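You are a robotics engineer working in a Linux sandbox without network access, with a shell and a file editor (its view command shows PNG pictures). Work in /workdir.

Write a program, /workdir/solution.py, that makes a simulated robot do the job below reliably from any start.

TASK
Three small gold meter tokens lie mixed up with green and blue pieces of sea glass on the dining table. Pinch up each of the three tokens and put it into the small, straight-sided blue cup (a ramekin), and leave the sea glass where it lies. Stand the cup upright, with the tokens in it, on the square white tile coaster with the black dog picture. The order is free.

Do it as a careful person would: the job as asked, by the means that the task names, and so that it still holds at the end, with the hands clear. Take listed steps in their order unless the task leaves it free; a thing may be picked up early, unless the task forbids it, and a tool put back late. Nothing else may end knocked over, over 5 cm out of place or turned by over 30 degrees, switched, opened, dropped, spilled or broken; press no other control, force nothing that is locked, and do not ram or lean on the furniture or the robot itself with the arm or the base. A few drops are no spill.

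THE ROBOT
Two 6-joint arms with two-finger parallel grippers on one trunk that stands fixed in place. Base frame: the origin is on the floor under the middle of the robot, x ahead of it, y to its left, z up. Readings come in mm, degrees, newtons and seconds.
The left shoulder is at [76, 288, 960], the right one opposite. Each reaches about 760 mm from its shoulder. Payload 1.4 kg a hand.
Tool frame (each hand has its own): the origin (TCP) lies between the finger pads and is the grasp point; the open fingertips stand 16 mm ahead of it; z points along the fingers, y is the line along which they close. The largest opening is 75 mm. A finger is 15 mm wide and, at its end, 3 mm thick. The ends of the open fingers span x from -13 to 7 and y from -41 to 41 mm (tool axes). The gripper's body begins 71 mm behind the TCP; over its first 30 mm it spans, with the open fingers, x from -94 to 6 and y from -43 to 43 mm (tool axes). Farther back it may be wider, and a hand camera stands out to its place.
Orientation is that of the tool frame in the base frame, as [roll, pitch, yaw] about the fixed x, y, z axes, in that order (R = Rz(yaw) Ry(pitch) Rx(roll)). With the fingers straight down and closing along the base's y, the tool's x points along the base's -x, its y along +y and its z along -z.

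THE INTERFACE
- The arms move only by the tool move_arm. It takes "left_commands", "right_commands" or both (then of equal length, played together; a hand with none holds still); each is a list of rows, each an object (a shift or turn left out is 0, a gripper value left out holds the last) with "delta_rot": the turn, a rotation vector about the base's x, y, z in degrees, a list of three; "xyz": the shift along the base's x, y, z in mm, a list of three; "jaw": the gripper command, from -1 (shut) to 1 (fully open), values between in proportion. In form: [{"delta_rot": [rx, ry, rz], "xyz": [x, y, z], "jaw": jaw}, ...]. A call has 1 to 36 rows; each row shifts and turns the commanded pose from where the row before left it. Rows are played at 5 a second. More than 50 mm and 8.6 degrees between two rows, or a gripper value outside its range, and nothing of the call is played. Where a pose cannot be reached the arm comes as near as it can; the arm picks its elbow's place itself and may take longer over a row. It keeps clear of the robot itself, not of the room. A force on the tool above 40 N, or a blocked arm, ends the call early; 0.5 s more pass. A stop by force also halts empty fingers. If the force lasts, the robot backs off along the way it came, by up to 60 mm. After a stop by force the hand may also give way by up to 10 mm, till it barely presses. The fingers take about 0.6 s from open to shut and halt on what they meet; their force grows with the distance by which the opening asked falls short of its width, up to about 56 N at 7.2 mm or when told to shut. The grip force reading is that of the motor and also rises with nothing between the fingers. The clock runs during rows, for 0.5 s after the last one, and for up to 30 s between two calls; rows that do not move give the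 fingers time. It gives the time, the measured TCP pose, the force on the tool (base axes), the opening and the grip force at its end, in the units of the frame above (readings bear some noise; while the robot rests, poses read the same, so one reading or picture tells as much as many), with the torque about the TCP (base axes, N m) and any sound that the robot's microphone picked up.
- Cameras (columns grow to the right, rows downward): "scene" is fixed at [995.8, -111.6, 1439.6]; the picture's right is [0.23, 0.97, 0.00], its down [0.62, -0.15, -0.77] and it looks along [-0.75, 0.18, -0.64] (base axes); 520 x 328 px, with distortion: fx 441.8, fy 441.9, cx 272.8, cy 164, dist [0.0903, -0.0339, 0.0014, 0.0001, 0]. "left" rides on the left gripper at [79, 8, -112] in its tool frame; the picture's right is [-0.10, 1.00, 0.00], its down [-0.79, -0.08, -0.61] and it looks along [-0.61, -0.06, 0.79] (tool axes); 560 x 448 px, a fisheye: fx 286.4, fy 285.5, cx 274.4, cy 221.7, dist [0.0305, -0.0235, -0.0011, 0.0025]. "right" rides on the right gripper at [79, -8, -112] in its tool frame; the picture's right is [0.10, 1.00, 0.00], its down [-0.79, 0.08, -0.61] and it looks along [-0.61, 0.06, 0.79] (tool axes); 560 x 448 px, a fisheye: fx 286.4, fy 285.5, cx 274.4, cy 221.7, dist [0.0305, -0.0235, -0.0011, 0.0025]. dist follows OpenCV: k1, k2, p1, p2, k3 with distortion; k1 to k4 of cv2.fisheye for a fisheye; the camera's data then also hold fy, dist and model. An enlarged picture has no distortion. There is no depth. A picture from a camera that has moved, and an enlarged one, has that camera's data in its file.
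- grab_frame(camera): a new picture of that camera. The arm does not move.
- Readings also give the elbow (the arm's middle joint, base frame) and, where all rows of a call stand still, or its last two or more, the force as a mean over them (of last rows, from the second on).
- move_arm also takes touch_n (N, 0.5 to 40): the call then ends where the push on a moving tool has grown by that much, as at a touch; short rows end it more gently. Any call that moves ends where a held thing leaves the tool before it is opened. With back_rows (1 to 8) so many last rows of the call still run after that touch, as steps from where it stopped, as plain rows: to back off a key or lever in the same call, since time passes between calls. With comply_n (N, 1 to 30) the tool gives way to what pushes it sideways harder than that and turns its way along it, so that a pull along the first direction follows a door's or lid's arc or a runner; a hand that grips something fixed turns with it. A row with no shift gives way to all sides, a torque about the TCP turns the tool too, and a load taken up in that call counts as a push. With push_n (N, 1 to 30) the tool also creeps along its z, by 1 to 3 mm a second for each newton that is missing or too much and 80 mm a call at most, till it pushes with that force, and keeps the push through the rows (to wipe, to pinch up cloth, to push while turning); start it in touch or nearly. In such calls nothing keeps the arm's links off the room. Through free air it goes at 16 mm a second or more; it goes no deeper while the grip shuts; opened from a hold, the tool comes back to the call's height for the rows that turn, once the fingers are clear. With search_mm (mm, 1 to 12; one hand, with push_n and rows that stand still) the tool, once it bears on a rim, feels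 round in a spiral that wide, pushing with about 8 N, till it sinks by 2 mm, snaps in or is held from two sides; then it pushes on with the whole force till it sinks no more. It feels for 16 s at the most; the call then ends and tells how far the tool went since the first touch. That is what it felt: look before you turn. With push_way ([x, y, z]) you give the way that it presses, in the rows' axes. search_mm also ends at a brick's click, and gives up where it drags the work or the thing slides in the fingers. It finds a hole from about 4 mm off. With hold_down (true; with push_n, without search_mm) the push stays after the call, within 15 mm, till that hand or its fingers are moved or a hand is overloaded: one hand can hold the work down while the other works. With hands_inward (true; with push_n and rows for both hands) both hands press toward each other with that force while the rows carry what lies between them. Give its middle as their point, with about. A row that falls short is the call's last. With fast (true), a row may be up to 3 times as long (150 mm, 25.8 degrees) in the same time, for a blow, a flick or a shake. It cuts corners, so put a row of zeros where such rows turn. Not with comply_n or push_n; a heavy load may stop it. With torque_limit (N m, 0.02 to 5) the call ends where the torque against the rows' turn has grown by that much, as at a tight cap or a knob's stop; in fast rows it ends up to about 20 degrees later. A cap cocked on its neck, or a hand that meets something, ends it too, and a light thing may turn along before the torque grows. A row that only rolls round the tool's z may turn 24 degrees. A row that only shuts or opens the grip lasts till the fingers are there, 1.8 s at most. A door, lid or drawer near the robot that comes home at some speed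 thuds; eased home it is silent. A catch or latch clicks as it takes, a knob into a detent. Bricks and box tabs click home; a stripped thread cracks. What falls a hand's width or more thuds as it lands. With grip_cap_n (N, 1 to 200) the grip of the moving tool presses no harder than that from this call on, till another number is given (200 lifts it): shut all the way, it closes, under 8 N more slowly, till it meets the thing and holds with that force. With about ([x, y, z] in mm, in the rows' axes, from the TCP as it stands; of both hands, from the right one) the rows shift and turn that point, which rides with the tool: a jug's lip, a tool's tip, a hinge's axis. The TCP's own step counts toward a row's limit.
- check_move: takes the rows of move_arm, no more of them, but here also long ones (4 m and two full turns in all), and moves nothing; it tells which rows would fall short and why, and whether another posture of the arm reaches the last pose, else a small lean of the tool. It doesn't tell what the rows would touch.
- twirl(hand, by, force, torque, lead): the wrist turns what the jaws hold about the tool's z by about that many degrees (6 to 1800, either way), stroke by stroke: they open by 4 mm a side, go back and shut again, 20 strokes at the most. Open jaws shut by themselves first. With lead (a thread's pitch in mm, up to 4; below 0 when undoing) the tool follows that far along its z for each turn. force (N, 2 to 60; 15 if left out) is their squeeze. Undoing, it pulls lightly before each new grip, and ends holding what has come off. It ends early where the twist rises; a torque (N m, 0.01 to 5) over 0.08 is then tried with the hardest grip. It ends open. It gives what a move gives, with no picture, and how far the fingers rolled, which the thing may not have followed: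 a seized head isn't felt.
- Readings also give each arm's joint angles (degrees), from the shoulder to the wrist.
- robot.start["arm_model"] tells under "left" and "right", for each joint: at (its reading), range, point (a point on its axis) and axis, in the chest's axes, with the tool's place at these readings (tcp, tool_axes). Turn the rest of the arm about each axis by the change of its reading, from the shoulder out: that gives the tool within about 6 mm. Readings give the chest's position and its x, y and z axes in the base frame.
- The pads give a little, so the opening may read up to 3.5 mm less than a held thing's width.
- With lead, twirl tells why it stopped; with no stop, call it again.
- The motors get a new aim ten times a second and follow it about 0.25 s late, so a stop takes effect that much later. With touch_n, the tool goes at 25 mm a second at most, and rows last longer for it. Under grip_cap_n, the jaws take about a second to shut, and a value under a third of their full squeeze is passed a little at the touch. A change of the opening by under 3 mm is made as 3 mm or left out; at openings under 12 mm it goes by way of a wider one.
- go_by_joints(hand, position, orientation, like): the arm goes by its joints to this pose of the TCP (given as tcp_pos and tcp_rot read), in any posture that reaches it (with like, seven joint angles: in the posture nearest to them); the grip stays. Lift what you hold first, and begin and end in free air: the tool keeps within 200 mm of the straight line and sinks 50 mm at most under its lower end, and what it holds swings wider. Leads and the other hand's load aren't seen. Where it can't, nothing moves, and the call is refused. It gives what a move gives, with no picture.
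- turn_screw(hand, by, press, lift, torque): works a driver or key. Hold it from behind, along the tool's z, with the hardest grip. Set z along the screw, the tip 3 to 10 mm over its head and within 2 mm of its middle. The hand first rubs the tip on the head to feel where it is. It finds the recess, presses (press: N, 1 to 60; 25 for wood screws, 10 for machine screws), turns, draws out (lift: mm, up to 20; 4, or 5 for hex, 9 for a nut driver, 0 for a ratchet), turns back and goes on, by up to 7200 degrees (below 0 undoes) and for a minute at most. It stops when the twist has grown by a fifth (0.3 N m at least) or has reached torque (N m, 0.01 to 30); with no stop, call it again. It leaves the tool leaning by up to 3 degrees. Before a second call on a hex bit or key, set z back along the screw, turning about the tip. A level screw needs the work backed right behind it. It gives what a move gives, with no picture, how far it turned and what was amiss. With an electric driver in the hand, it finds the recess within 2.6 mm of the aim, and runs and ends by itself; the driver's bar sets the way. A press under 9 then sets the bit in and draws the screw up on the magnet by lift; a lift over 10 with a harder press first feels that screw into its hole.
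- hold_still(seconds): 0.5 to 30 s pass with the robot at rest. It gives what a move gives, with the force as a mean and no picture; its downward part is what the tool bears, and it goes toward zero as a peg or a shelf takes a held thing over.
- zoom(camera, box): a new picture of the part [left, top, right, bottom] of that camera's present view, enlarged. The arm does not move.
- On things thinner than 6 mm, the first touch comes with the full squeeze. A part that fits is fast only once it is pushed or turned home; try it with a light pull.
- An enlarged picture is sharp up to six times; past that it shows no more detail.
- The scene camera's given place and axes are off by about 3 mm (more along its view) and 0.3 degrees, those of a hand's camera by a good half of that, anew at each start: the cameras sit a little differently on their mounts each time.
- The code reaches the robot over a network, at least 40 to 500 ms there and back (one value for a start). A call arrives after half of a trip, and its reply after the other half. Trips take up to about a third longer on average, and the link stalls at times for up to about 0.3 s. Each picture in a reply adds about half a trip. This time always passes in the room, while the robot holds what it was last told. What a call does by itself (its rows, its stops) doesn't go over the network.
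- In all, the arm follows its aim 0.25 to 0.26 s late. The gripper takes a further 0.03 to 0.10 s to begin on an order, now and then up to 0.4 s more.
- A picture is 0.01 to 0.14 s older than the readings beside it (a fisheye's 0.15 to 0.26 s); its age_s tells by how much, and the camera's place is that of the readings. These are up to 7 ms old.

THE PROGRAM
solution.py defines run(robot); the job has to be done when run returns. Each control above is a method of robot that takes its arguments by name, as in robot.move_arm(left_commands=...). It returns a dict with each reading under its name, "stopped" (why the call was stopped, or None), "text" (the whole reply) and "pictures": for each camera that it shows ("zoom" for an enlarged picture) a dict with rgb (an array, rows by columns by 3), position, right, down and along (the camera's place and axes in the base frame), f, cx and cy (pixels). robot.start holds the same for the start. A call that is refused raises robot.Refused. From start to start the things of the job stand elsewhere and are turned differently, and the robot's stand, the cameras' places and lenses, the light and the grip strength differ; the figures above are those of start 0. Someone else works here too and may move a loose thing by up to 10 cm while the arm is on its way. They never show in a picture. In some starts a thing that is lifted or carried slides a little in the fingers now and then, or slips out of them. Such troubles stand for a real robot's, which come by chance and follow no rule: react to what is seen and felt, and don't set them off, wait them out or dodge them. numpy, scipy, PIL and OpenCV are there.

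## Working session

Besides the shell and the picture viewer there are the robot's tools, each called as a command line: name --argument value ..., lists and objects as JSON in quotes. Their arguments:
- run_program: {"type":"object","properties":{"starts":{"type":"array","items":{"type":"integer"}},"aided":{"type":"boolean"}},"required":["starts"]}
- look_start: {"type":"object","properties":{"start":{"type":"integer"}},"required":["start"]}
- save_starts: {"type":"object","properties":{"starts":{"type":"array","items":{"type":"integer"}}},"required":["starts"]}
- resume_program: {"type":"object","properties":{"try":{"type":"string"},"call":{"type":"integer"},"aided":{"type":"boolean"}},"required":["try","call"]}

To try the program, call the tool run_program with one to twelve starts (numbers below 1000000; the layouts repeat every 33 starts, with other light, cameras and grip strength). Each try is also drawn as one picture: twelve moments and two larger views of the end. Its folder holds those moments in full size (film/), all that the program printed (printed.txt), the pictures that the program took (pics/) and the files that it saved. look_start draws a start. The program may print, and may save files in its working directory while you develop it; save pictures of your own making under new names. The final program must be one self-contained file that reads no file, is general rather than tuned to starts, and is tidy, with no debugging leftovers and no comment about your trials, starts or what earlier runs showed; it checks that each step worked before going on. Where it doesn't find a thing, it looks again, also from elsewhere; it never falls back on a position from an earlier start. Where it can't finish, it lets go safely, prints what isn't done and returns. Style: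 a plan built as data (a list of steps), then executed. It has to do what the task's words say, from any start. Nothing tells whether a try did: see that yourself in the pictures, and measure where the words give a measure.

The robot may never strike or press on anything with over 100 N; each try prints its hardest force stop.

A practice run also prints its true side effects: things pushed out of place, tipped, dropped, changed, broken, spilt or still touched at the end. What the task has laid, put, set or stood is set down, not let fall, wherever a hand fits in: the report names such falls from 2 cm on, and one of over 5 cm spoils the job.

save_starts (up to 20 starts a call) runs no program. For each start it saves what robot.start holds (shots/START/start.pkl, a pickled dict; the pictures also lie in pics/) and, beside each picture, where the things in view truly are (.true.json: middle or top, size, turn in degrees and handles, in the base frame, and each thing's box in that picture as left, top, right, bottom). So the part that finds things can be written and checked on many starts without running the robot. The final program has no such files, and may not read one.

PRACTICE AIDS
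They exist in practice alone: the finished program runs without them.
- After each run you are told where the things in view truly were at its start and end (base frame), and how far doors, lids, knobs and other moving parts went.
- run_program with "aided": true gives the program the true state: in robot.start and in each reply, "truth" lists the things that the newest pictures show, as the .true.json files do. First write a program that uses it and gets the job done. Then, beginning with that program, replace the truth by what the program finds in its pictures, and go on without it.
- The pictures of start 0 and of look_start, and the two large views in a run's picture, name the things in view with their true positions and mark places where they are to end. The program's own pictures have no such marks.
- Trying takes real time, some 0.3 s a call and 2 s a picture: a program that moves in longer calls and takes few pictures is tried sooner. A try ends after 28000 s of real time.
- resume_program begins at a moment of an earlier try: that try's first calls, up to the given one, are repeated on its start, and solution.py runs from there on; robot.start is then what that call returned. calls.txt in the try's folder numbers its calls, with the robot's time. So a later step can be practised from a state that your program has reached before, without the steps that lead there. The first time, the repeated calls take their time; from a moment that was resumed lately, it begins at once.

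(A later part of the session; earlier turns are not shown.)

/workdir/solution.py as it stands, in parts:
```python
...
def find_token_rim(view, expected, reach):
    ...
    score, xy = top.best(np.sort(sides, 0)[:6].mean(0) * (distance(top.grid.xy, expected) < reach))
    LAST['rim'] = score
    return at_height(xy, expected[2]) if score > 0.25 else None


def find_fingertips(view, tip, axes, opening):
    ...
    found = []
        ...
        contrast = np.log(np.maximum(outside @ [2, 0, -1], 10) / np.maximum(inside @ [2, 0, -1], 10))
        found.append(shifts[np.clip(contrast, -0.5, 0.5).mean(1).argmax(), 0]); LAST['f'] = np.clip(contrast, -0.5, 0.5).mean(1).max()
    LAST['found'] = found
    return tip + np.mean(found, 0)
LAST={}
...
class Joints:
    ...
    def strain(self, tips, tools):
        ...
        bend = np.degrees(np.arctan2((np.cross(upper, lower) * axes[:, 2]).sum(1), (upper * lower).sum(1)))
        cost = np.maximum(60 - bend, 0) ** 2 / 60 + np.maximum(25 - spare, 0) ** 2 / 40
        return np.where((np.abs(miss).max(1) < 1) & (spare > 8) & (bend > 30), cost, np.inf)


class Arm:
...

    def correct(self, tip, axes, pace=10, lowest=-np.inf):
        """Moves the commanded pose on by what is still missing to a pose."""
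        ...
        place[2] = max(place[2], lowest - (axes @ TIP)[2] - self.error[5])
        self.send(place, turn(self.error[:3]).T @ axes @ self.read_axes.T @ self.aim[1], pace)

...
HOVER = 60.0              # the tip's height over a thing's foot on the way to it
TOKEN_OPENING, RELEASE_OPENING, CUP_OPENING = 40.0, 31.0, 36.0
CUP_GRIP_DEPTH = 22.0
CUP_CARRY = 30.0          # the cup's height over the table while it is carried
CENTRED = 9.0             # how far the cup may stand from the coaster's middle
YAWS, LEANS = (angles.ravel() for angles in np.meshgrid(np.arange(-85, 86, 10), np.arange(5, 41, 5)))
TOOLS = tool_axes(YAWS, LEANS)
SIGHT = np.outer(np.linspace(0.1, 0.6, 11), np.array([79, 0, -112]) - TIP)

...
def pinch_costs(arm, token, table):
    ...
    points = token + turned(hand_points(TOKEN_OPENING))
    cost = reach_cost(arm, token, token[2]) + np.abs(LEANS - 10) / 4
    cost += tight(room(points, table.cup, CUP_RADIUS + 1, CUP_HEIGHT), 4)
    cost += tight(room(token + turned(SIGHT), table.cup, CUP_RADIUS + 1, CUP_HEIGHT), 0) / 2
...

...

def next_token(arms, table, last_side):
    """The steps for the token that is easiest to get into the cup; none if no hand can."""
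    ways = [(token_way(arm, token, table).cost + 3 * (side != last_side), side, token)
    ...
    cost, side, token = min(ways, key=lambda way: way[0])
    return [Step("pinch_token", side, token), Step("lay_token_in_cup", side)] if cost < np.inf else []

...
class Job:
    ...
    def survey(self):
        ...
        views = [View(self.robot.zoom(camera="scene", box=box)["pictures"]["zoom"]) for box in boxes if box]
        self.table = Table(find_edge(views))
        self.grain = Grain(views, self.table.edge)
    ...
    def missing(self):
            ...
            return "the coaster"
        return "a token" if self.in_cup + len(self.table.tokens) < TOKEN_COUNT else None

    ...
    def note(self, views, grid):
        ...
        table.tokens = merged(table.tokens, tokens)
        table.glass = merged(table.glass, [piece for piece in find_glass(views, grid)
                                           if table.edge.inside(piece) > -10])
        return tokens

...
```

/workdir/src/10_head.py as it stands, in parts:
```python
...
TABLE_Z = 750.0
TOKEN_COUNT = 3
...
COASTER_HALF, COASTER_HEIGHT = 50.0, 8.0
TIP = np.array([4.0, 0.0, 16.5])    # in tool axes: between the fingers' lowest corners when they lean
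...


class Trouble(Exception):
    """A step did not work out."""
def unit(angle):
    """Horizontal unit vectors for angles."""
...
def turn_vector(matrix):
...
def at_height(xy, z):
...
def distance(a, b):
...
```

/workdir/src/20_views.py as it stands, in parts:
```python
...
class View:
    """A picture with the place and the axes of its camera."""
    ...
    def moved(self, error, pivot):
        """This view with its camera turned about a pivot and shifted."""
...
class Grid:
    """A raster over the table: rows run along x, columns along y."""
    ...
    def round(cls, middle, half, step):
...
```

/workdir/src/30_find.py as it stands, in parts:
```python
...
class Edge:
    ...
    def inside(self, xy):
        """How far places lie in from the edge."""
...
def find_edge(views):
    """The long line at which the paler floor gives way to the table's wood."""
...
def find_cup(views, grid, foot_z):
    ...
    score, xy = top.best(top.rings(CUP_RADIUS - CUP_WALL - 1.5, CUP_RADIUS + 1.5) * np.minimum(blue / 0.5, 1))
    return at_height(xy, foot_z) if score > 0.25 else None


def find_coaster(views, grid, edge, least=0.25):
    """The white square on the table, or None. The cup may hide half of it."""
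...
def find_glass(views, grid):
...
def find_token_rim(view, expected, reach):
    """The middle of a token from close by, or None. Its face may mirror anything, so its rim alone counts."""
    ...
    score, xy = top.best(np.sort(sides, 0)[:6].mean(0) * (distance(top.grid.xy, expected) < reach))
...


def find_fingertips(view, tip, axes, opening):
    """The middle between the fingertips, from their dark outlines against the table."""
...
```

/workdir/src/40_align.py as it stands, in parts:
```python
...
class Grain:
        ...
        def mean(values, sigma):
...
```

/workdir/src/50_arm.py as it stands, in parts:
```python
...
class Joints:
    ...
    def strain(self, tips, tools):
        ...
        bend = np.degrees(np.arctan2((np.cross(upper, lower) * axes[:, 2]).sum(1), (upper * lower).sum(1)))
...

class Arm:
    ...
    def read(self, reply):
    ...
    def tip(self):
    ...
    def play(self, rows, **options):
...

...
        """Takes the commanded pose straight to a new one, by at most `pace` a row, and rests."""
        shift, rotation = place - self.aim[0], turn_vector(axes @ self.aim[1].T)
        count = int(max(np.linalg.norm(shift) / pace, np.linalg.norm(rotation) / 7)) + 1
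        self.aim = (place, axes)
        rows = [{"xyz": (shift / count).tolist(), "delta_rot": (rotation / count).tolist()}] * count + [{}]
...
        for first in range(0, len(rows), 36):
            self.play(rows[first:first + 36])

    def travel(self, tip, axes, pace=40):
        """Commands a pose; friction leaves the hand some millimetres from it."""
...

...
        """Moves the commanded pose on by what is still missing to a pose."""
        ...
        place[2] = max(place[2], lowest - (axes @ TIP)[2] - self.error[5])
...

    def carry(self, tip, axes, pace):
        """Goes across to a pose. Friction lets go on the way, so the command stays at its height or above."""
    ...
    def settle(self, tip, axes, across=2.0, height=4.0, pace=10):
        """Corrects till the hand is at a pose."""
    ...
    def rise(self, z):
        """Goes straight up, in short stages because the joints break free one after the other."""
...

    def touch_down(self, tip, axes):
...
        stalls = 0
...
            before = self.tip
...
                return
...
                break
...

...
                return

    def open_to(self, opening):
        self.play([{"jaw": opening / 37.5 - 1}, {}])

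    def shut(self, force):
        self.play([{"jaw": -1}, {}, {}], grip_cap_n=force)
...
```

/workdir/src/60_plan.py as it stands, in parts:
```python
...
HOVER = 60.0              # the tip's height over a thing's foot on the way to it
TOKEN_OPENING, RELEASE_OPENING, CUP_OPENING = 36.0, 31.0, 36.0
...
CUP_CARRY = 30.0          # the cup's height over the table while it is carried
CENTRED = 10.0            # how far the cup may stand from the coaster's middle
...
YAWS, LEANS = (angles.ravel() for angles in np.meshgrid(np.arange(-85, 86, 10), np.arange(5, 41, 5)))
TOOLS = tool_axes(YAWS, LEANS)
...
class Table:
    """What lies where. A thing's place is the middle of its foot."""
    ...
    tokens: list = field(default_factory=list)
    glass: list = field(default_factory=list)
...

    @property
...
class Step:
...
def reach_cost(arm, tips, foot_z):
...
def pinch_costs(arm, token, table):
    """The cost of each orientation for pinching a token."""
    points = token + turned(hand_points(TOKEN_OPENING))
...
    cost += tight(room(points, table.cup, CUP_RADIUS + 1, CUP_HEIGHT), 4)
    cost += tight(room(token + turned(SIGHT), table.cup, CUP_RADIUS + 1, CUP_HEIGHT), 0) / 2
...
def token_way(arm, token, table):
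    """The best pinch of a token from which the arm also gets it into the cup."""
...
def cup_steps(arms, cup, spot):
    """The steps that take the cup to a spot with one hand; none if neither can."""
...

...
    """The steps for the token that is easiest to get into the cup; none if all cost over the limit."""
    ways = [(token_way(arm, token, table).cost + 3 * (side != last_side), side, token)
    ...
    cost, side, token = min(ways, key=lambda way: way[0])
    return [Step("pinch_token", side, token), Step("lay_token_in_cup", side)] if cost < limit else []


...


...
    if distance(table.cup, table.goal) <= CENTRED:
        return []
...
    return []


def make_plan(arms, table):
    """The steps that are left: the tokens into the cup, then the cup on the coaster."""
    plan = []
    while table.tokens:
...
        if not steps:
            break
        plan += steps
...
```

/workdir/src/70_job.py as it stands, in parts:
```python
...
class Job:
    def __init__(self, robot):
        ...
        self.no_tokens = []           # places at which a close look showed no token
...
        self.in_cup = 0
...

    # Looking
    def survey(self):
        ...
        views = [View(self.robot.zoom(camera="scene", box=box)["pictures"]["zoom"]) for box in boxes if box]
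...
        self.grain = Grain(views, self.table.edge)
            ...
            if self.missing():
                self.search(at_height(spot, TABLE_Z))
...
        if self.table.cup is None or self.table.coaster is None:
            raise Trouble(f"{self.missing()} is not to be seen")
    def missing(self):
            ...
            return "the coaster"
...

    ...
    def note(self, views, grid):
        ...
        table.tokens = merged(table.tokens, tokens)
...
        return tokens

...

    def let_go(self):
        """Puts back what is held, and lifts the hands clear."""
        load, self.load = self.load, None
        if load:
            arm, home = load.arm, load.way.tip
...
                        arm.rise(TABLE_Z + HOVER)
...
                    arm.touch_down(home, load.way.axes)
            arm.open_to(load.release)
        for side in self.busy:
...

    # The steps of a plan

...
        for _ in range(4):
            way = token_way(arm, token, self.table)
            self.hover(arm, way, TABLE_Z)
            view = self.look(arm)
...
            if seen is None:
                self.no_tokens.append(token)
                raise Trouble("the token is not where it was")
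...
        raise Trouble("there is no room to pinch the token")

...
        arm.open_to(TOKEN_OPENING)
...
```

View /tmp/v.png

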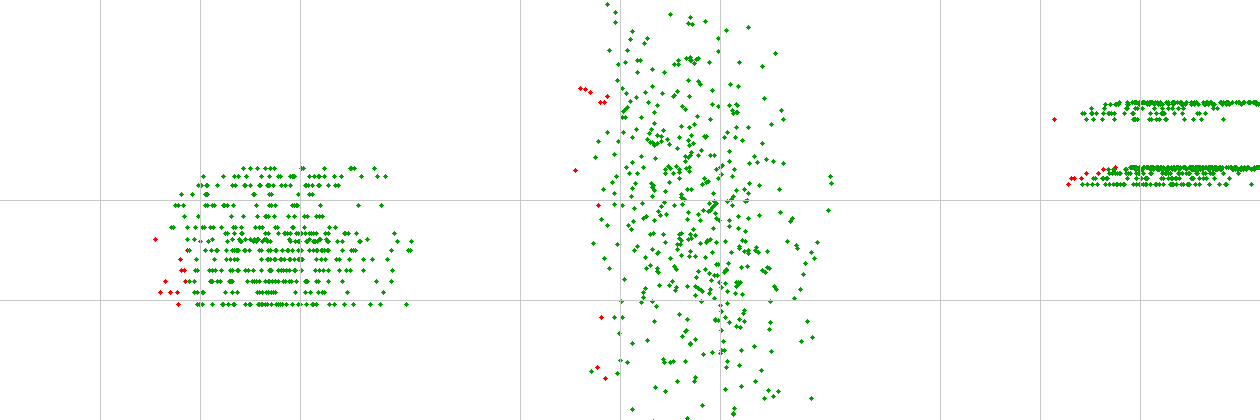

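```bash
cd /workdir; python - <<'EOF'
import re
def sub(f,a,b):
    s=open(f).read(); assert s.count(a)==1,(f,a,s.count(a)); open(f,'w').write(s.replace(a,b))
def between(f,a,b,new):
    s=open(f).read(); i=s.index(a); j=s.index(b,i) if b else len(s); open(f,'w').write(s[:i]+new+s[j:])
F='src/30_find.py'
sub(F,"    LAST['rim'] = score\n","")
sub(F,"if score > 0.25 else None\n\n\ndef find_fingertips","if score > 0.33 else None\n\n\ndef find_fingertips")
sub(F,"; LAST['f'] = np.clip(contrast, -0.5, 0.5).mean(1).max()\n    LAST['found'] = found\n","\n")
sub(F,"LAST={}\n","")
sub('src/10_head.py',"when they lean\n","when they lean\nCAMERA = np.array([79.0, 0.0, -112.0])\n")
F='src/50_arm.py'
sub(F,'''        return np.where((np.abs(miss).max(1) < 1) & (spare > 8) & (bend > 30), cost, np.inf)''',
'''        clear_of_trunk = (tips + tools @ (CAMERA - TIP))[:, 0] > 205
        return np.where((np.abs(miss).max(1) < 1) & (spare > 8) & (bend > 30) & clear_of_trunk, cost, np.inf)''')
sub(F,"np.maximum(60 - bend, 0) ** 2 / 60","np.maximum(55 - bend, 0) ** 2 / 60")
between(F,'    def send(','    def travel','''    def send(self, place, axes, pace, opening=None):
        """Takes the commanded pose straight to a new one, by at most `pace` a row, and rests."""
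        shift, rotation = place - self.aim[0], turn_vector(axes @ self.aim[1].T)
        count = int(max(np.linalg.norm(shift) / pace, np.linalg.norm(rotation) / 7)) + 1
        self.aim = (place, axes)
        rows = [{"xyz": (shift / count).tolist(), "delta_rot": (rotation / count).tolist()}] * count + [{}]
        if opening is not None:
            rows += [{"jaw": opening / 37.5 - 1}, {}]
        for first in range(0, len(rows), 36):
            self.play(rows[first:first + 36])

''')
sub(F,"pace=10, lowest=-np.inf):","pace=10, lowest=-np.inf, opening=None):")
sub(F,"@ self.aim[1], pace)","@ self.aim[1], pace, opening)")
between(F,'    def touch_down','    def shut','''    def touch_down(self, tip, axes):
        """Lowers the hand over a place, in stages, till it bears on something at that height or above."""
        stalls = 0
        for _ in range(24):
            before = self.tip
            stage = np.clip(before[2] - tip[2] - 2, 4, 12)
            self.correct(at_height(before if stalls else tip, before[2] - stage), self.axes if stalls else axes, 4)
            stalls = stalls + 1 if before[2] - self.tip[2] < stage / 3 else 0
            held_back = self.read_place[2] - self.aim[0][2]
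            if stalls >= 2 and held_back > (5 if self.tip[2] < tip[2] + 8 else 16):
                return
            if self.tip[2] < tip[2] - 16:
                break
        raise Trouble(f"the {self.side} hand finds nothing to rest on")

    def slide(self, tip, openings):
        """Shifts the fingertips on the table. Moving the fingers in and out lets them glide."""
        for opening in openings:
            self.correct(at_height(tip, self.tip[2]), self.axes, opening=opening)
            if distance(tip, self.tip) < 1.3:
                return

    def open_to(self, opening):
        self.play([{"jaw": opening / 37.5 - 1}, {}])

''')
F='src/60_plan.py'
sub(F,"40.0, 31.0, 36.0","36.0, 31.0, 36.0")
sub(F,"CUP_GRIP_DEPTH = 22.0","CUP_GRIP_DEPTH = 25.0")
sub(F,"CENTRED = 9.0 ","CENTRED = 10.0")
sub(F,"np.array([79, 0, -112]) - TIP","CAMERA - TIP")
sub(F,"    glass: list = field(default_factory=list)\n","    glass: list = field(default_factory=list)\n    misses: list = field(default_factory=list)    # the pinches that failed, as (side, way)\n")
sub(F,"    cost = reach_cost(arm, token, token[2]) + np.abs(LEANS - 10) / 4\n",'''    cost = reach_cost(arm, token, token[2]) + (LEANS - 10) ** 2 / 25
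    for side, way in table.misses:
        if side == arm.side and distance(way.tip, token) < 30:
            cost += 6 * (np.abs(YAWS - YAWS[way.index]) < 25)
''')
sub(F,"def next_token(arms, table, last_side):","def next_token(arms, table, last_side, limit):")
sub(F,"into the cup; none if no hand can.","into the cup; none if all cost over the limit.")
sub(F,'Step("lay_token_in_cup", side)] if cost < np.inf else []','Step("lay_token_in_cup", side)] if cost < limit else []')
between(F,'def make_plan',None,'''def token_steps(arms, table, last_side):
    """The steps for one more token, and where the cup then stands: it is moved first if it hinders."""
    for limit in (AWKWARD, np.inf):
        if steps := next_token(arms, table, last_side, limit):
            return steps, table.cup
        for spot in [table.goal] + free_spots(table):
            steps = next_token(arms, replace(table, cup=spot), None, limit - 8)
            if steps and (first := cup_steps(arms, table.cup, spot)):
                return first + steps, spot
    return [], table.cup


def coaster_steps(arms, table):
    """The steps that stand the cup on the coaster, by way of a free spot if no hand reaches both."""
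    if distance(table.cup, table.goal) <= CENTRED:
        return []
    if steps := cup_steps(arms, table.cup, table.goal):
        return steps
    for spot in free_spots(table):
        if (steps := cup_steps(arms, spot, table.goal)) and (first := cup_steps(arms, table.cup, spot)):
            return first + steps
    return []


def make_plan(arms, table):
    """The steps that are left: the tokens into the cup, then the cup on the coaster."""
    plan = []
    while table.tokens:
        steps, cup = token_steps(arms, table, plan[-1].side if plan else None)
        if not steps:
            break
        plan += steps
        table = replace(table, cup=cup, tokens=[token for token in table.tokens if token is not steps[-2].place])
    return plan + coaster_steps(arms, table)
''')
sub(F,"YAWS, LEANS = ","AWKWARD = 32.0            # the cost of a pinch above which the cup is rather moved away\nYAWS, LEANS = ")
F='src/70_job.py'
sub(F,"self.table = Table(find_edge(views))","self.table = Table(find_edge(views), misses=self.misses)")
sub(F,"        self.in_cup = 0\n","        self.misses = []\n        self.in_cup = 0\n        self.searched = False         # whether a lost token has been looked for everywhere\n")
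sub(F,'''                self.search(at_height(spot, TABLE_Z))
''','''                self.search(at_height(spot, TABLE_Z))
        self.searched = self.searched or self.missing() == "a token"
''')
sub(F,'''        return "a token" if self.in_cup + len(self.table.tokens) < TOKEN_COUNT else None''','''        return "a token" if self.in_cup + len(self.table.tokens) < TOKEN_COUNT and not self.searched else None''')
sub(F,'''        table.glass = merged(table.glass, [piece for piece in find_glass(views, grid)
                                           if table.edge.inside(piece) > -10])
''','''        table.glass = [piece for piece in merged(table.glass, find_glass(views, grid))
                       if table.edge.inside(piece) > -10 and nearest(table.tokens, piece, 14) is None]
''')
between(F,'    def let_go',None,'''    def let_go(self):
        """Puts back what is held, and lifts the hands clear."""
        load, self.load = self.load, None
        if load:
            arm, home = load.arm, load.way.tip
            with suppress(Trouble):
                if load.held[0] < arm.opening < load.held[1]:
                    if distance(arm.tip, home) > 8:
                        arm.rise(TABLE_Z + HOVER)
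                        arm.carry(at_height(home, TABLE_Z + HOVER), load.way.axes, 20)
                    arm.touch_down(home, load.way.axes)
            arm.open_to(load.release)
        for side in self.busy:
            self.arms[side].rise(TABLE_Z + HOVER)

    # The steps of a plan

    def token_below(self, arm, token):
        """Takes a hand over a token, turned so that the fingers have room beside it."""
        for _ in range(4):
            way = token_way(arm, token, self.table)
            self.hover(arm, way, TABLE_Z)
            view = self.look(arm)
            seen = nearest(self.note([view], Grid.round(token, 170, 1.0)), token, 25)
            if seen is None and nearest(self.table.glass, token, 25) is None:
                seen = find_token_rim(view, token, 20)
            if seen is None:
                self.no_tokens.append(token)
                raise Trouble("the token is not where it was")
            token, self.table.tokens = seen, merged(self.table.tokens, [seen])
            if pinch_costs(arm, token, self.table)[way.index] < way.cost + 8:
                return replace(way, tip=token)
        raise Trouble("there is no room to pinch the token")

    def straddle(self, arm, way):
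        """Sets the fingertips on the table, one on each side of the token's middle."""
        arm.open_to(TOKEN_OPENING)
        arm.settle(way.tip + [0, 0, HOVER], way.axes, across=3, height=20)
        arm.settle(way.tip + [0, 0, 22], way.axes, across=2.5)
        token = find_token_rim(self.look(arm), way.tip, 12)
        if token is None:
            raise Trouble("the token is no longer under the hand")
        arm.touch_down(token, way.axes)
        view = View(self.robot.zoom(camera=arm.side, box=FINGERTIP_BOX)["pictures"]["zoom"])
        view = view.moved(arm.error, arm.read_place)
        token = find_token_rim(view, arm.tip, 14)
        if token is None:
            raise Trouble("the token is not between the fingers")
        off = token - find_fingertips(view, arm.tip, arm.axes, arm.opening)
        ahead = at_height(unit(YAWS[way.index]) * (LEANS[way.index] - 20) / 8, 0)
        arm.slide(arm.tip + off + ahead, [RELEASE_OPENING, TOKEN_OPENING] * 3)

    def pinch_token(self, arm, token):
        self.misses.append((arm.side, token_way(arm, token, self.table)))
        way = self.token_below(arm, token, self.misses[-1][1])
''')
EOF
sed -n '/def pinch_token/,$p' src/70_job.py | head -3
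```

```text
    def pinch_token(self, arm, token):
        self.misses.append((arm.side, token_way(arm, token, self.table)))
        way = self.token_below(arm, token, self.misses[-1][1])
```

```bash
cd /workdir; wc -l src/*; cat src/10_head.py src/20_views.py src/30_find.py
```

```text
   53 src/10_head.py
  114 src/20_views.py
  154 src/30_find.py
   69 src/40_align.py
  172 src/50_arm.py
  204 src/60_plan.py
  193 src/70_job.py
  959 total
"""Put three gold tokens into the blue ramekin and stand it on the dog coaster.

The scene camera gives a top view of the table. The arms' readings are off by
some degrees, so each picture of a hand camera is aligned with the wood grain
in that top view, which tells the hand's true pose. The job is planned as a
list of steps from what is seen, and planned anew whenever a step's check fails.
Lengths are in mm, angles in degrees, places in the base frame.
"""
from copy import copy
from dataclasses import dataclass, field, replace

import cv2
import numpy as np
from scipy.ndimage import map_coordinates
from scipy.spatial.transform import Rotation

TABLE_Z = 750.0
TOKEN_COUNT = 3
TOKEN_RADIUS, TOKEN_HEIGHT = 12.3, 3.0
GLASS_RADIUS, GLASS_HEIGHT = 12.5, 7.0
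CUP_RADIUS, CUP_HEIGHT, CUP_WALL, CUP_FLOOR = 42.0, 42.0, 4.0, 5.5
COASTER_HALF, COASTER_HEIGHT = 50.0, 8.0
TIP = np.array([4.0, 0.0, 16.5])    # in tool axes: between the fingers' lowest corners when they lean
CAMERA = np.array([79.0, 0.0, -112.0])


class Trouble(Exception):
    """A step did not work out."""


def unit(angle):
    """Horizontal unit vectors for angles."""
    return np.stack([np.cos(np.radians(angle)), np.sin(np.radians(angle))], -1)


def turn(vector):
    """The rotation matrix of a rotation vector."""
    return cv2.Rodrigues(np.radians(np.asarray(vector, float)))[0]


def turn_vector(matrix):
    return Rotation.from_matrix(matrix).as_rotvec(degrees=True)


def at_height(xy, z):
    xy = np.asarray(xy, float)[..., :2]
    return np.concatenate([xy, np.broadcast_to(z, xy.shape[:-1])[..., None]], -1)


def distance(a, b):
    return np.linalg.norm(np.asarray(a)[..., :2] - np.asarray(b)[..., :2], axis=-1)


# ------------------------------------------------------------------ pictures

class View:
    """A picture with the place and the axes of its camera."""

    def __init__(self, picture):
        self.lens = picture
        self.rgb = np.asarray(picture["rgb"], np.float32)
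        self.place = np.array(picture["position"], float)
        axes = np.array([picture[name] for name in ("right", "down", "along")], float).T
        self.axes = Rotation.from_matrix(axes).as_matrix()

    def moved(self, error, pivot):
        """This view with its camera turned about a pivot and shifted."""
        view, rotation = copy(self), turn(error[:3])
        view.axes, view.place = rotation @ self.axes, pivot + rotation @ (self.place - pivot) + error[3:]
        return view

    def on_level(self, rays, z):
        """Where rays, given in the camera's axes, meet the level z."""
        rays = rays @ self.axes.T
        return self.place + rays * (z - self.place[2]) / rays[..., 2:]

    def pixels(self, points):
        """The pixels of points, and whether they lie in the picture."""
        x, y, z = np.moveaxis((points - self.place) @ self.axes, -1, 0)
        off_axis = np.hypot(x, y) + 1e-9
        angle = np.arctan2(off_axis, z)
        k = self.lens.get("dist")
        if self.lens.get("model") == "fisheye":
            radius = angle * np.polyval([*k[3::-1], 1.0], angle ** 2)
        else:
            radius = np.tan(np.minimum(angle, 1.0))
            if k is not None:
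                radius = radius * np.polyval([k[1], k[0], 1.0], radius ** 2)
        u = self.lens["cx"] + self.lens["f"] * x * radius / off_axis
        v = self.lens["cy"] + self.lens.get("fy", self.lens["f"]) * y * radius / off_axis
        rows, columns = self.rgb.shape[:2]
        seen = (u > 1) & (u < columns - 2) & (v > 1) & (v < rows - 2) & (angle < 1.0)
        return np.stack([u, v], -1).astype(np.float32), seen

    def colours(self, points):
        """The colours at a 2D array of points, and which of them are seen."""
        pixels, seen = self.pixels(points)
        colours = cv2.remap(self.rgb, pixels, None, cv2.INTER_LINEAR, borderMode=cv2.BORDER_REPLICATE)
        return colours, seen

    def box_round(self, points):
        """The part of the picture that holds the points, or None."""
        pixels = self.pixels(np.asarray(points, float))[0].reshape(-1, 2)
        size = self.rgb.shape[1::-1]
        low, high = np.clip(pixels.min(0), 0, size), np.clip(pixels.max(0), 0, size)
        return [int(v) for v in (*low, *high)] if (high - low).min() > 12 else None


class Grid:
    """A raster over the table: rows run along x, columns along y."""

    def __init__(self, low, high, step):
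        self.low, self.step = np.array(low, float), step
        lines = [np.arange(a, b, step) for a, b in zip(low, high)]
        self.xy = np.stack(np.meshgrid(*lines, indexing="ij"), -1)

    @classmethod
    def round(cls, middle, half, step):
        return cls(np.asarray(middle)[:2] - half, np.asarray(middle)[:2] + half, step)

    def top_view(self, views, z):
        """The views blended on the level z, and where any of them sees it."""
        total, weights = 0.0, 0.0
        for view in views:
            colours, seen = view.colours(at_height(self.xy, z))
            inset = cv2.distanceTransform(seen.astype(np.uint8), cv2.DIST_L2, 3)
            weight = np.minimum(inset, 25) ** 2 + 1e-6
            total, weights = total + colours * weight[..., None], weights + weight
        return (total / weights[..., None]).astype(np.float32), weights > 0.5

    def read(self, image, xy):
        """An image's values at places, given as a 2D array of them."""
        index = ((xy - self.low) / self.step).astype(np.float32)
        return cv2.remap(np.asarray(image, np.float32), index[..., 1], index[..., 0],
                         cv2.INTER_LINEAR, borderMode=cv2.BORDER_REPLICATE)


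WORK_AREA = Grid((220, -460), (720, 460), 1.0)


def blur(image, sigma):
    return cv2.GaussianBlur(np.asarray(image, np.float32), (0, 0), sigma)


def shrink(mask, by):
    kernel = cv2.getStructuringElement(cv2.MORPH_ELLIPSE, (2 * by + 1, 2 * by + 1))
    return cv2.erode(mask.astype(np.uint8), kernel) > 0


def grow(mask, by):
    return ~shrink(~mask, by)


def warmth(image):
    """High on wood and gold, near zero on white and grey, below zero on blue."""
    return (image[..., 0] - image[..., 2]) / (image[..., 0] + image[..., 2] + 12)


def brightness(image):
    return np.log(image.mean(-1) + 8)


def peaks(score, least, apart):
    """The indices of a score's local maxima, best first."""
    top = cv2.dilate(score, np.ones((2 * apart + 1, 2 * apart + 1), np.uint8))
    found = np.argwhere((score >= top) & (score > least))
    return [tuple(index) for index in sorted(found, key=lambda index: -score[tuple(index)])]


# ------------------------------------------------------------ finding things

def is_cool(image):
    """Green or blue, as the sea glass and the cup are."""
    return np.maximum(image[..., 1], image[..., 2]) > 1.12 * image[..., 0] + 3


class Top:
    """A top view of one level, with the edges in it."""

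    def __init__(self, views, grid, z, faint=0.05):
        self.grid = grid
        self.image, self.seen = grid.top_view(views, z)
        down, across = np.gradient(blur(np.log(self.image + 8), 0.5 / grid.step), grid.step, axis=(0, 1))
        doubled = ((down + 1j * across) ** 2).mean(-1)
        self.edges = shrink(self.seen, 2) * doubled / (np.abs(doubled) + faint ** 2)

    def offsets(self, reach):
        line = np.arange(-int(reach / self.grid.step), int(reach / self.grid.step) + 1) * self.grid.step
        return line[:, None] + 1j * line

    def share(self, mask, radius):
        """The share of a mask in the disc round each place."""
        disc = np.abs(self.offsets(radius)) <= radius
        return cv2.filter2D(mask.astype(np.float32), -1, (disc / disc.sum()).astype(np.float32))

    def outline(self, size, inner, outer, sector=True):
        """How well the edges round each place follow the contours of `size` between two values."""
        down, across = np.gradient(size)
        band = (size >= inner) & (size <= outer) & sector
        kernel = band * np.exp(2j * np.arctan2(across, down)) / band.sum()
        return sum(cv2.filter2D(part(self.edges).astype(np.float32), -1, part(kernel).astype(np.float32),
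                                borderType=cv2.BORDER_CONSTANT) for part in (np.real, np.imag))

    def rings(self, inner, outer, towards=0, spread=180):
        offsets = self.offsets(outer + 1)
        sector = np.abs(np.angle(offsets * np.exp(-1j * np.radians(towards)), deg=True)) <= spread
        return self.outline(np.abs(offsets), inner, outer, sector)

    def square(self, angle, inner, outer):
        turned = self.offsets(1.5 * outer) * np.exp(-1j * np.radians(angle))
        return self.outline(np.maximum(np.abs(turned.real), np.abs(turned.imag)), inner, outer)

    def best(self, score):
        index = np.unravel_index(score.argmax(), score.shape)
        return score[index], self.grid.xy[index]


@dataclass
class Edge:
    """The table's near edge."""
    angle: float
    offset: float

    def inside(self, xy):
        """How far places lie in from the edge."""
        return np.asarray(xy)[..., :2] @ unit(self.angle) - self.offset


@dataclass
class Coaster:
    middle: np.ndarray
    angle: float

    def outside(self, xy):
        """How far places lie out from its sides."""
        sides = (np.asarray(xy)[..., :2] - self.middle) @ unit(np.array([self.angle, self.angle + 90])).T
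        return np.abs(sides).max(-1) - COASTER_HALF


def find_edge(views):
    """The long line at which the paler floor gives way to the table's wood."""
    image, seen = WORK_AREA.top_view(views, TABLE_Z)
    slope = np.stack(np.gradient(blur(warmth(image), 1.5)), -1)
    steep = shrink(seen, 6) & (np.linalg.norm(slope, axis=-1) > 0.005)
    places, slope = WORK_AREA.xy[steep], slope[steep] / np.linalg.norm(slope[steep], axis=-1)[:, None]
    lines = []
    for angle in np.arange(-70, 70, 0.5):
        votes, offsets = np.histogram(places[slope @ unit(angle) > 0.95] @ unit(angle), np.arange(0, 600))
        votes = np.convolve(votes, [1, 2, 3, 2, 1], "same")
        lines.append((votes.max(), angle, offsets[votes.argmax()] + 0.5))
    return Edge(*max(lines)[1:])


def find_cup(views, grid, foot_z):
    """The middle of the blue cup's rim, or None."""
    top = Top(views, grid, foot_z + CUP_HEIGHT, 0.03)
    blue = top.share(is_cool(top.image) & top.seen, CUP_RADIUS)
    score, xy = top.best(top.rings(CUP_RADIUS - CUP_WALL - 1.5, CUP_RADIUS + 1.5) * np.minimum(blue / 0.5, 1))
    return at_height(xy, foot_z) if score > 0.25 else None


def find_coaster(views, grid, edge, least=0.25):
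    """The white square on the table, or None. The cup may hide half of it."""
    top = Top(views, grid, TABLE_Z + COASTER_HEIGHT - 1, 0.03)
    on_table, light = edge.inside(grid.xy) > 15, brightness(top.image)
    usual = np.median(light[top.seen & on_table]) if (top.seen & on_table).any() else np.inf
    white = top.seen & (warmth(top.image) < 0.33) & ~is_cool(top.image) & (light > usual - 0.1)
    likely = on_table * np.minimum(top.share(white, COASTER_HALF) / 0.25, 1)
    squares = [(*top.best(top.square(angle, COASTER_HALF - 3, COASTER_HALF + 2) * likely), angle)
               for angle in range(0, 90, 3)]
    score, xy, angle = max(squares, key=lambda square: square[0])
    return Coaster(xy, angle) if score > least else None


def find_tokens(views, grid, foot_z, allowed):
    """The places of the tokens on a level, the clearest first: discs full of rings on all sides."""
    top = Top(views, grid, foot_z + TOKEN_HEIGHT)
    sides = np.sort([top.rings(4.5, TOKEN_RADIUS + 1, angle, 60) for angle in range(0, 360, 60)], 0)
    score = sides[:3].mean(0) * top.share(np.abs(top.edges), TOKEN_RADIUS)
    score *= allowed & (top.share(is_cool(top.image) | ~top.seen, TOKEN_RADIUS) < 0.3)
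    return [at_height(grid.xy[index], foot_z) for index in peaks(score, 0.12, int(14 / grid.step))]


def find_glass(views, grid):
    image, seen = grid.top_view(views, TABLE_Z + GLASS_HEIGHT / 2)
    _, _, stats, middles = cv2.connectedComponentsWithStats(
        grow(shrink(is_cool(image) & seen, 3), 3).astype(np.uint8))
    areas = stats[:, cv2.CC_STAT_AREA] * grid.step ** 2
    return [at_height(grid.low + middle[::-1] * grid.step, TABLE_Z)
            for middle, area in zip(middles, areas) if 120 < area < 900]


def holds_gold(view, cup):
    """Whether gold shows on the floor of the cup."""
    grid = Grid.round(cup, CUP_RADIUS, 1.0)
    image, seen = grid.top_view([view], cup[2] + CUP_FLOOR + TOKEN_HEIGHT)
    return (seen & (distance(grid.xy, cup) < CUP_RADIUS - 2 * CUP_WALL) & (warmth(image) > 0.15)).sum() > 60


def find_token_rim(view, expected, reach):
    """The middle of a token from close by, or None. Its face may mirror anything, so its rim alone counts."""
    top = Top([view], Grid.round(expected, reach + 16, 0.25), expected[2] + TOKEN_HEIGHT - 0.5, 0.08)
    sides = [top.rings(TOKEN_RADIUS - 2.3, TOKEN_RADIUS + 0.3, angle, 45) for angle in range(0, 360, 45)]
    score, xy = top.best(np.sort(sides, 0)[:6].mean(0) * (distance(top.grid.xy, expected) < reach))
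    return at_height(xy, expected[2]) if score > 0.33 else None


def find_fingertips(view, tip, axes, opening):
    """The middle between the fingertips, from their dark outlines against the table."""
    corners = np.array([(-22, 0, 0), (-8, 0, 16.5), (4.5, 0, 16.5), (4.5, 2, 16.5), (5, 6.3, -10)])
    outward = np.array([(0, -0.5, 0), (0, -0.5, 0), (0.5, 0, 0.3), (0, 0.5, 0)])
    outline = np.linspace(corners[:-1], corners[1:], 12)[1:-1] + [0, opening / 2, 0]
    shifts = at_height(Grid.round((0, 0), 12, 0.3).xy.reshape(-1, 1, 2), 0)
    found = []
    for mirror in ([1, 1, 1], [1, -1, 1]):
        outside, inside = (
            view.colours(tip + shifts + ((outline + way * outward) * mirror - TIP).reshape(-1, 3) @ axes.T)[0]
            for way in (1, -1))
        contrast = np.log(np.maximum(outside @ [2, 0, -1], 10) / np.maximum(inside @ [2, 0, -1], 10))
        found.append(shifts[np.clip(contrast, -0.5, 0.5).mean(1).argmax(), 0])
    return tip + np.mean(found, 0)
```

```bash
cd /workdir; cat src/40_align.py src/50_arm.py
```

```text
# ------------------------------------- aligning hand pictures with the grain

class Grain:
    """The table's wood grain, as the scene camera sees it from above."""

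    PATCH = 16
    ROUNDS = ((36, 3, 3.0, 6.0), (10, 1, 0.7, 2.0), (5, 0, 0.3, 1.0))    # reach, slack, degrees, mm
    USUAL_ERROR = np.array([4, 4, 4, 8, 8, 8])

    def __init__(self, views, edge):
        self.on_table = edge.inside(WORK_AREA.xy) > 0
        self.pattern, self.wood = self.extract(*WORK_AREA.top_view(views, TABLE_Z))

    def extract(self, image, seen):
        """The grain without light and shade, and where there is bare wood."""
        red, green, blue = np.moveaxis(blur(image, 1.2), -1, 0)
        wood = shrink(seen & self.on_table & (blue < 0.75 * red) & (red > 1.1 * green) & (red > 25), 3)

        def mean(values, sigma):
            return blur(values * wood, sigma) / (blur(wood, sigma) + 1e-3)

        tint = np.log(np.maximum(image @ [1, 1, -1.5], 8))
        detail = mean(tint, 1.2) - mean(tint, 7)
        detail /= np.sqrt(mean(detail ** 2, 12) + 0.005 ** 2)
        return np.clip(detail, -2.5, 2.5) * wood, wood

    def matches(self, view, reach, slack):
        """Patches of a view's grain: their places, and how well they fit at each shift."""
        image, seen = WORK_AREA.top_view([view], TABLE_Z)
        near = distance(WORK_AREA.xy, view.place) < max(2.2 * (view.place[2] - TABLE_Z), 280)
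        pattern, wood = self.extract(image, seen & near)
        padded, half = np.pad(self.pattern, reach), self.PATCH
        places, fits = [], []
        for i in range(half, wood.shape[0] - half, 2 * half):
            for j in range(half, wood.shape[1] - half, 2 * half):
                patch = np.s_[i - half:i + half, j - half:j + half]
                if wood[patch].mean() > 0.3 and self.wood[patch].mean() > 0.1:
                    round_it = padded[i - half:i + half + 2 * reach, j - half:j + half + 2 * reach]
                    fit = cv2.matchTemplate(round_it, pattern[patch], cv2.TM_CCORR) / (2 * half) ** 2
                    fits.append(blur(cv2.dilate(fit, np.ones((slack, slack))), slack / 2) if slack else fit)
                    places.append(at_height(WORK_AREA.xy[i, j], TABLE_Z))
        return np.array(places), np.array(fits)

    def align(self, view, pivot, error, random):
        """The turn about the pivot and the shift that lay a view's grain on the table's, and the fit."""
        for reach, slack, degrees, mm in self.ROUNDS:
            moved = view.moved(error, pivot)
            places, fits = self.matches(moved, reach, slack)
            if len(places) < 12:
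                return error, 0.0
            rays = (places - moved.place) @ moved.axes
            slopes = np.array([view.moved(error + 0.1 * e, pivot).on_level(rays, TABLE_Z) - places
                               for e in np.eye(6)])[..., :2] / 0.1

            def fit(changes):
                shifts = np.moveaxis(np.tensordot(changes, slopes, 1), -1, 0) + reach
                which = np.broadcast_to(np.arange(len(fits)), shifts.shape[1:])
                return map_coordinates(fits, [which, *shifts], order=1).sum(-1)

            mean, spread = np.zeros(6), np.diag([degrees ** 2] * 3 + [mm ** 2] * 3)
            for count in [100 * reach] + [800] * 13:
                changes = random.multivariate_normal(mean, spread, count)
                merit = fit(changes) - 0.1 * (((error + changes) / self.USUAL_ERROR) ** 2).sum(-1)
                best = changes[np.argsort(-merit)[:60]]
                mean, spread = best.mean(0), np.cov(best.T) + 0.2 * spread
            error = error + mean
        return error, fit(mean[None])[0] / len(places)


# ------------------------------------------------------------------ the arms

PARKED = {"left": (230, 400, 985), "right": (230, -400, 985)}


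def tool_axes(yaw, lean):
    """The tool's axes when the fingers lean from straight down toward `yaw` and close level."""
    angles = np.stack(np.broadcast_arrays(yaw, 180 - np.asarray(lean)), -1)
    return Rotation.from_euler("ZY", angles, degrees=True).as_matrix()


def hand_points(opening):
    """Points on the outline of the fingers and of the camera, from the tip, in tool axes."""
    points = [(x, y, z) for x in (62, 96) for y in (-24, 0, 24) for z in (-128, -96)]
    for z in np.linspace(-55, TIP[2], 19):
        back = np.interp(z, [-55, -31, -17, 0, 16.5], [-94, -60, -38, -22, -8])
        thickness = np.interp(z, [-55, -22, -10, 16.5], [22, 10, 6, 3])
        points += [(x, side * (opening / 2 + y), z)
                   for x in np.linspace(back, 5, 5) for y in (0, thickness) for side in (-1, 1)]
    return np.array(points) - TIP


class Joints:
    """An arm's geometry, to tell which poses suit it."""

    def __init__(self, start, side):
        model = start["arm_model"][side]
        chest, origin = np.array(start["chest axes"]), np.array(start["chest position"])
        real = np.linalg.norm(model["axis"], axis=1) > 0.5
        self.angles, self.limits = np.array(model["at"])[real], np.array(model["range"])[real]
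        self.points = np.array(model["point"])[real] @ chest + origin
        self.axes = np.array(model["axis"])[real] @ chest
        self.tool = (np.array(model["tool_axes"]) @ chest).T
        self.tip = np.array(model["tcp"]) @ chest + origin + self.tool @ TIP

    def forward(self, angles):
        """For rows of joint angles: the tip, the tool's axes, and the joints' points and axes."""
        rotation, shift = Rotation.identity(len(angles)), np.zeros((len(angles), 3))
        points, axes = [], []
        for point, axis, change in zip(self.points, self.axes, (angles - self.angles).T):
            points.append(rotation.apply(point) + shift)
            axes.append(rotation.apply(axis))
            rotation = rotation * Rotation.from_rotvec(np.outer(change, axis), degrees=True)
            shift = points[-1] - rotation.apply(point)
        return (rotation.apply(self.tip) + shift, rotation.as_matrix() @ self.tool,
                np.stack(points, 1), np.stack(axes, 1))

    def strain(self, tips, tools):
        """For each pose a cost: it rises toward the joints' limits and a straight elbow."""
        angles = np.tile(self.angles, (len(tools), 1))
        for _ in range(16):
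            tip, tool, points, axes = self.forward(angles)
            miss = np.hstack([tips - tip, 200 * np.radians(turn_vector(tools @ tool.transpose(0, 2, 1)))])
            slope = np.concatenate([np.cross(axes, tip[:, None] - points), 200 * axes], -1)
            change = np.degrees(np.linalg.solve(slope @ slope.transpose(0, 2, 1) + 25 * np.eye(6),
                                                slope @ miss[..., None])[..., 0])
            angles += change / np.maximum(np.abs(change).max(1, keepdims=True) / 20, 1)
        spare = np.minimum(angles - self.limits[:, 0], self.limits[:, 1] - angles).min(1)
        upper, lower = points[:, 2] - points[:, 1], points[:, 3] - points[:, 2]
        bend = np.degrees(np.arctan2((np.cross(upper, lower) * axes[:, 2]).sum(1), (upper * lower).sum(1)))
        cost = np.maximum(55 - bend, 0) ** 2 / 60 + np.maximum(25 - spare, 0) ** 2 / 40
        clear_of_trunk = (tips + tools @ (CAMERA - TIP))[:, 0] > 205
        return np.where((np.abs(miss).max(1) < 1) & (spare > 8) & (bend > 30) & clear_of_trunk, cost, np.inf)


class Arm:
    """Moves one hand. Its poses are true ones: the readings with their error taken off."""

    def __init__(self, robot, side):
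        self.robot, self.side = robot, side
        self.joints = Joints(robot.start, side)
        self.error = np.zeros(6)    # the turn about the TCP and the shift from reading to truth
        self.read(robot.start)
        self.aim = (self.read_place, self.read_axes)

    def read(self, reply):
        self.read_place = np.array(reply[f"{self.side}_tcp_pos"])
        self.read_axes = Rotation.from_euler("xyz", reply[f"{self.side}_tcp_rot"], degrees=True).as_matrix()
        self.opening = reply[f"{self.side}_width"]

    @property
    def axes(self):
        return turn(self.error[:3]) @ self.read_axes

    @property
    def tip(self):
        return self.read_place + self.error[3:] + self.axes @ TIP

    def play(self, rows, **options):
        reply = self.robot.move_arm(**{f"{self.side}_commands": rows}, **options)
        self.read(reply)
        if reply["stopped"] or any("out of reach" in name for name in reply):
            self.aim = (self.read_place, self.read_axes)
        if reply["stopped"]:
            raise Trouble(f"the {self.side} arm was stopped: {reply['stopped']}")

    def send(self, place, axes, pace, opening=None):
        """Takes the commanded pose straight to a new one, by at most `pace` a row, and rests."""
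        shift, rotation = place - self.aim[0], turn_vector(axes @ self.aim[1].T)
        count = int(max(np.linalg.norm(shift) / pace, np.linalg.norm(rotation) / 7)) + 1
        self.aim = (place, axes)
        rows = [{"xyz": (shift / count).tolist(), "delta_rot": (rotation / count).tolist()}] * count + [{}]
        if opening is not None:
            rows += [{"jaw": opening / 37.5 - 1}, {}]
        for first in range(0, len(rows), 36):
            self.play(rows[first:first + 36])

    def travel(self, tip, axes, pace=40):
        """Commands a pose; friction leaves the hand some millimetres from it."""
        self.send(tip - axes @ TIP - self.error[3:], turn(self.error[:3]).T @ axes, pace)

    def correct(self, tip, axes, pace=10, lowest=-np.inf, opening=None):
        """Moves the commanded pose on by what is still missing to a pose."""
        place = self.aim[0] + (tip - axes @ TIP) - (self.tip - self.axes @ TIP)
        place[2] = max(place[2], lowest - (axes @ TIP)[2] - self.error[5])
        self.send(place, turn(self.error[:3]).T @ axes @ self.read_axes.T @ self.aim[1], pace, opening)

    def carry(self, tip, axes, pace):
        """Goes across to a pose. Friction lets go on the way, so the command stays at its height or above."""
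        self.correct(tip, axes, pace, lowest=tip[2])

    def settle(self, tip, axes, across=2.0, height=4.0, pace=10):
        """Corrects till the hand is at a pose."""
        for _ in range(6):
            tilt = np.linalg.norm(turn_vector(axes @ self.axes.T))
            if distance(tip, self.tip) < across and abs(tip[2] - self.tip[2]) < height and tilt < 1.5:
                return
            self.correct(tip, axes, pace)
        if distance(tip, self.tip) > 3 * across or abs(tip[2] - self.tip[2]) > 3 * height:
            raise Trouble(f"the {self.side} hand does not get to its place")

    def rise(self, z):
        """Goes straight up, in short stages because the joints break free one after the other."""
        start, axes = self.tip, self.axes
        for _ in range(14):
            if self.tip[2] > z - 3:
                return
            self.correct(at_height(start, min(self.tip[2] + 12, z)), axes)
        raise Trouble(f"the {self.side} hand does not come up")

    def touch_down(self, tip, axes):
        """Lowers the hand over a place, in stages, till it bears on something at that height or above."""
        stalls = 0
        for _ in range(24):
            before = self.tip
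            stage = np.clip(before[2] - tip[2] - 2, 4, 12)
            self.correct(at_height(before if stalls else tip, before[2] - stage), self.axes if stalls else axes, 4)
            stalls = stalls + 1 if before[2] - self.tip[2] < stage / 3 else 0
            held_back = self.read_place[2] - self.aim[0][2]
            if stalls >= 2 and held_back > (5 if self.tip[2] < tip[2] + 8 else 16):
                return
            if self.tip[2] < tip[2] - 16:
                break
        raise Trouble(f"the {self.side} hand finds nothing to rest on")

    def slide(self, tip, openings):
        """Shifts the fingertips on the table. Moving the fingers in and out lets them glide."""
        for opening in openings:
            self.correct(at_height(tip, self.tip[2]), self.axes, opening=opening)
            if distance(tip, self.tip) < 1.3:
                return

    def open_to(self, opening):
        self.play([{"jaw": opening / 37.5 - 1}, {}])

    def shut(self, force):
        self.play([{"jaw": -1}, {}, {}], grip_cap_n=force)

    def park(self):
        self.travel(np.array(PARKED[self.side], float), tool_axes(0, 10))
```

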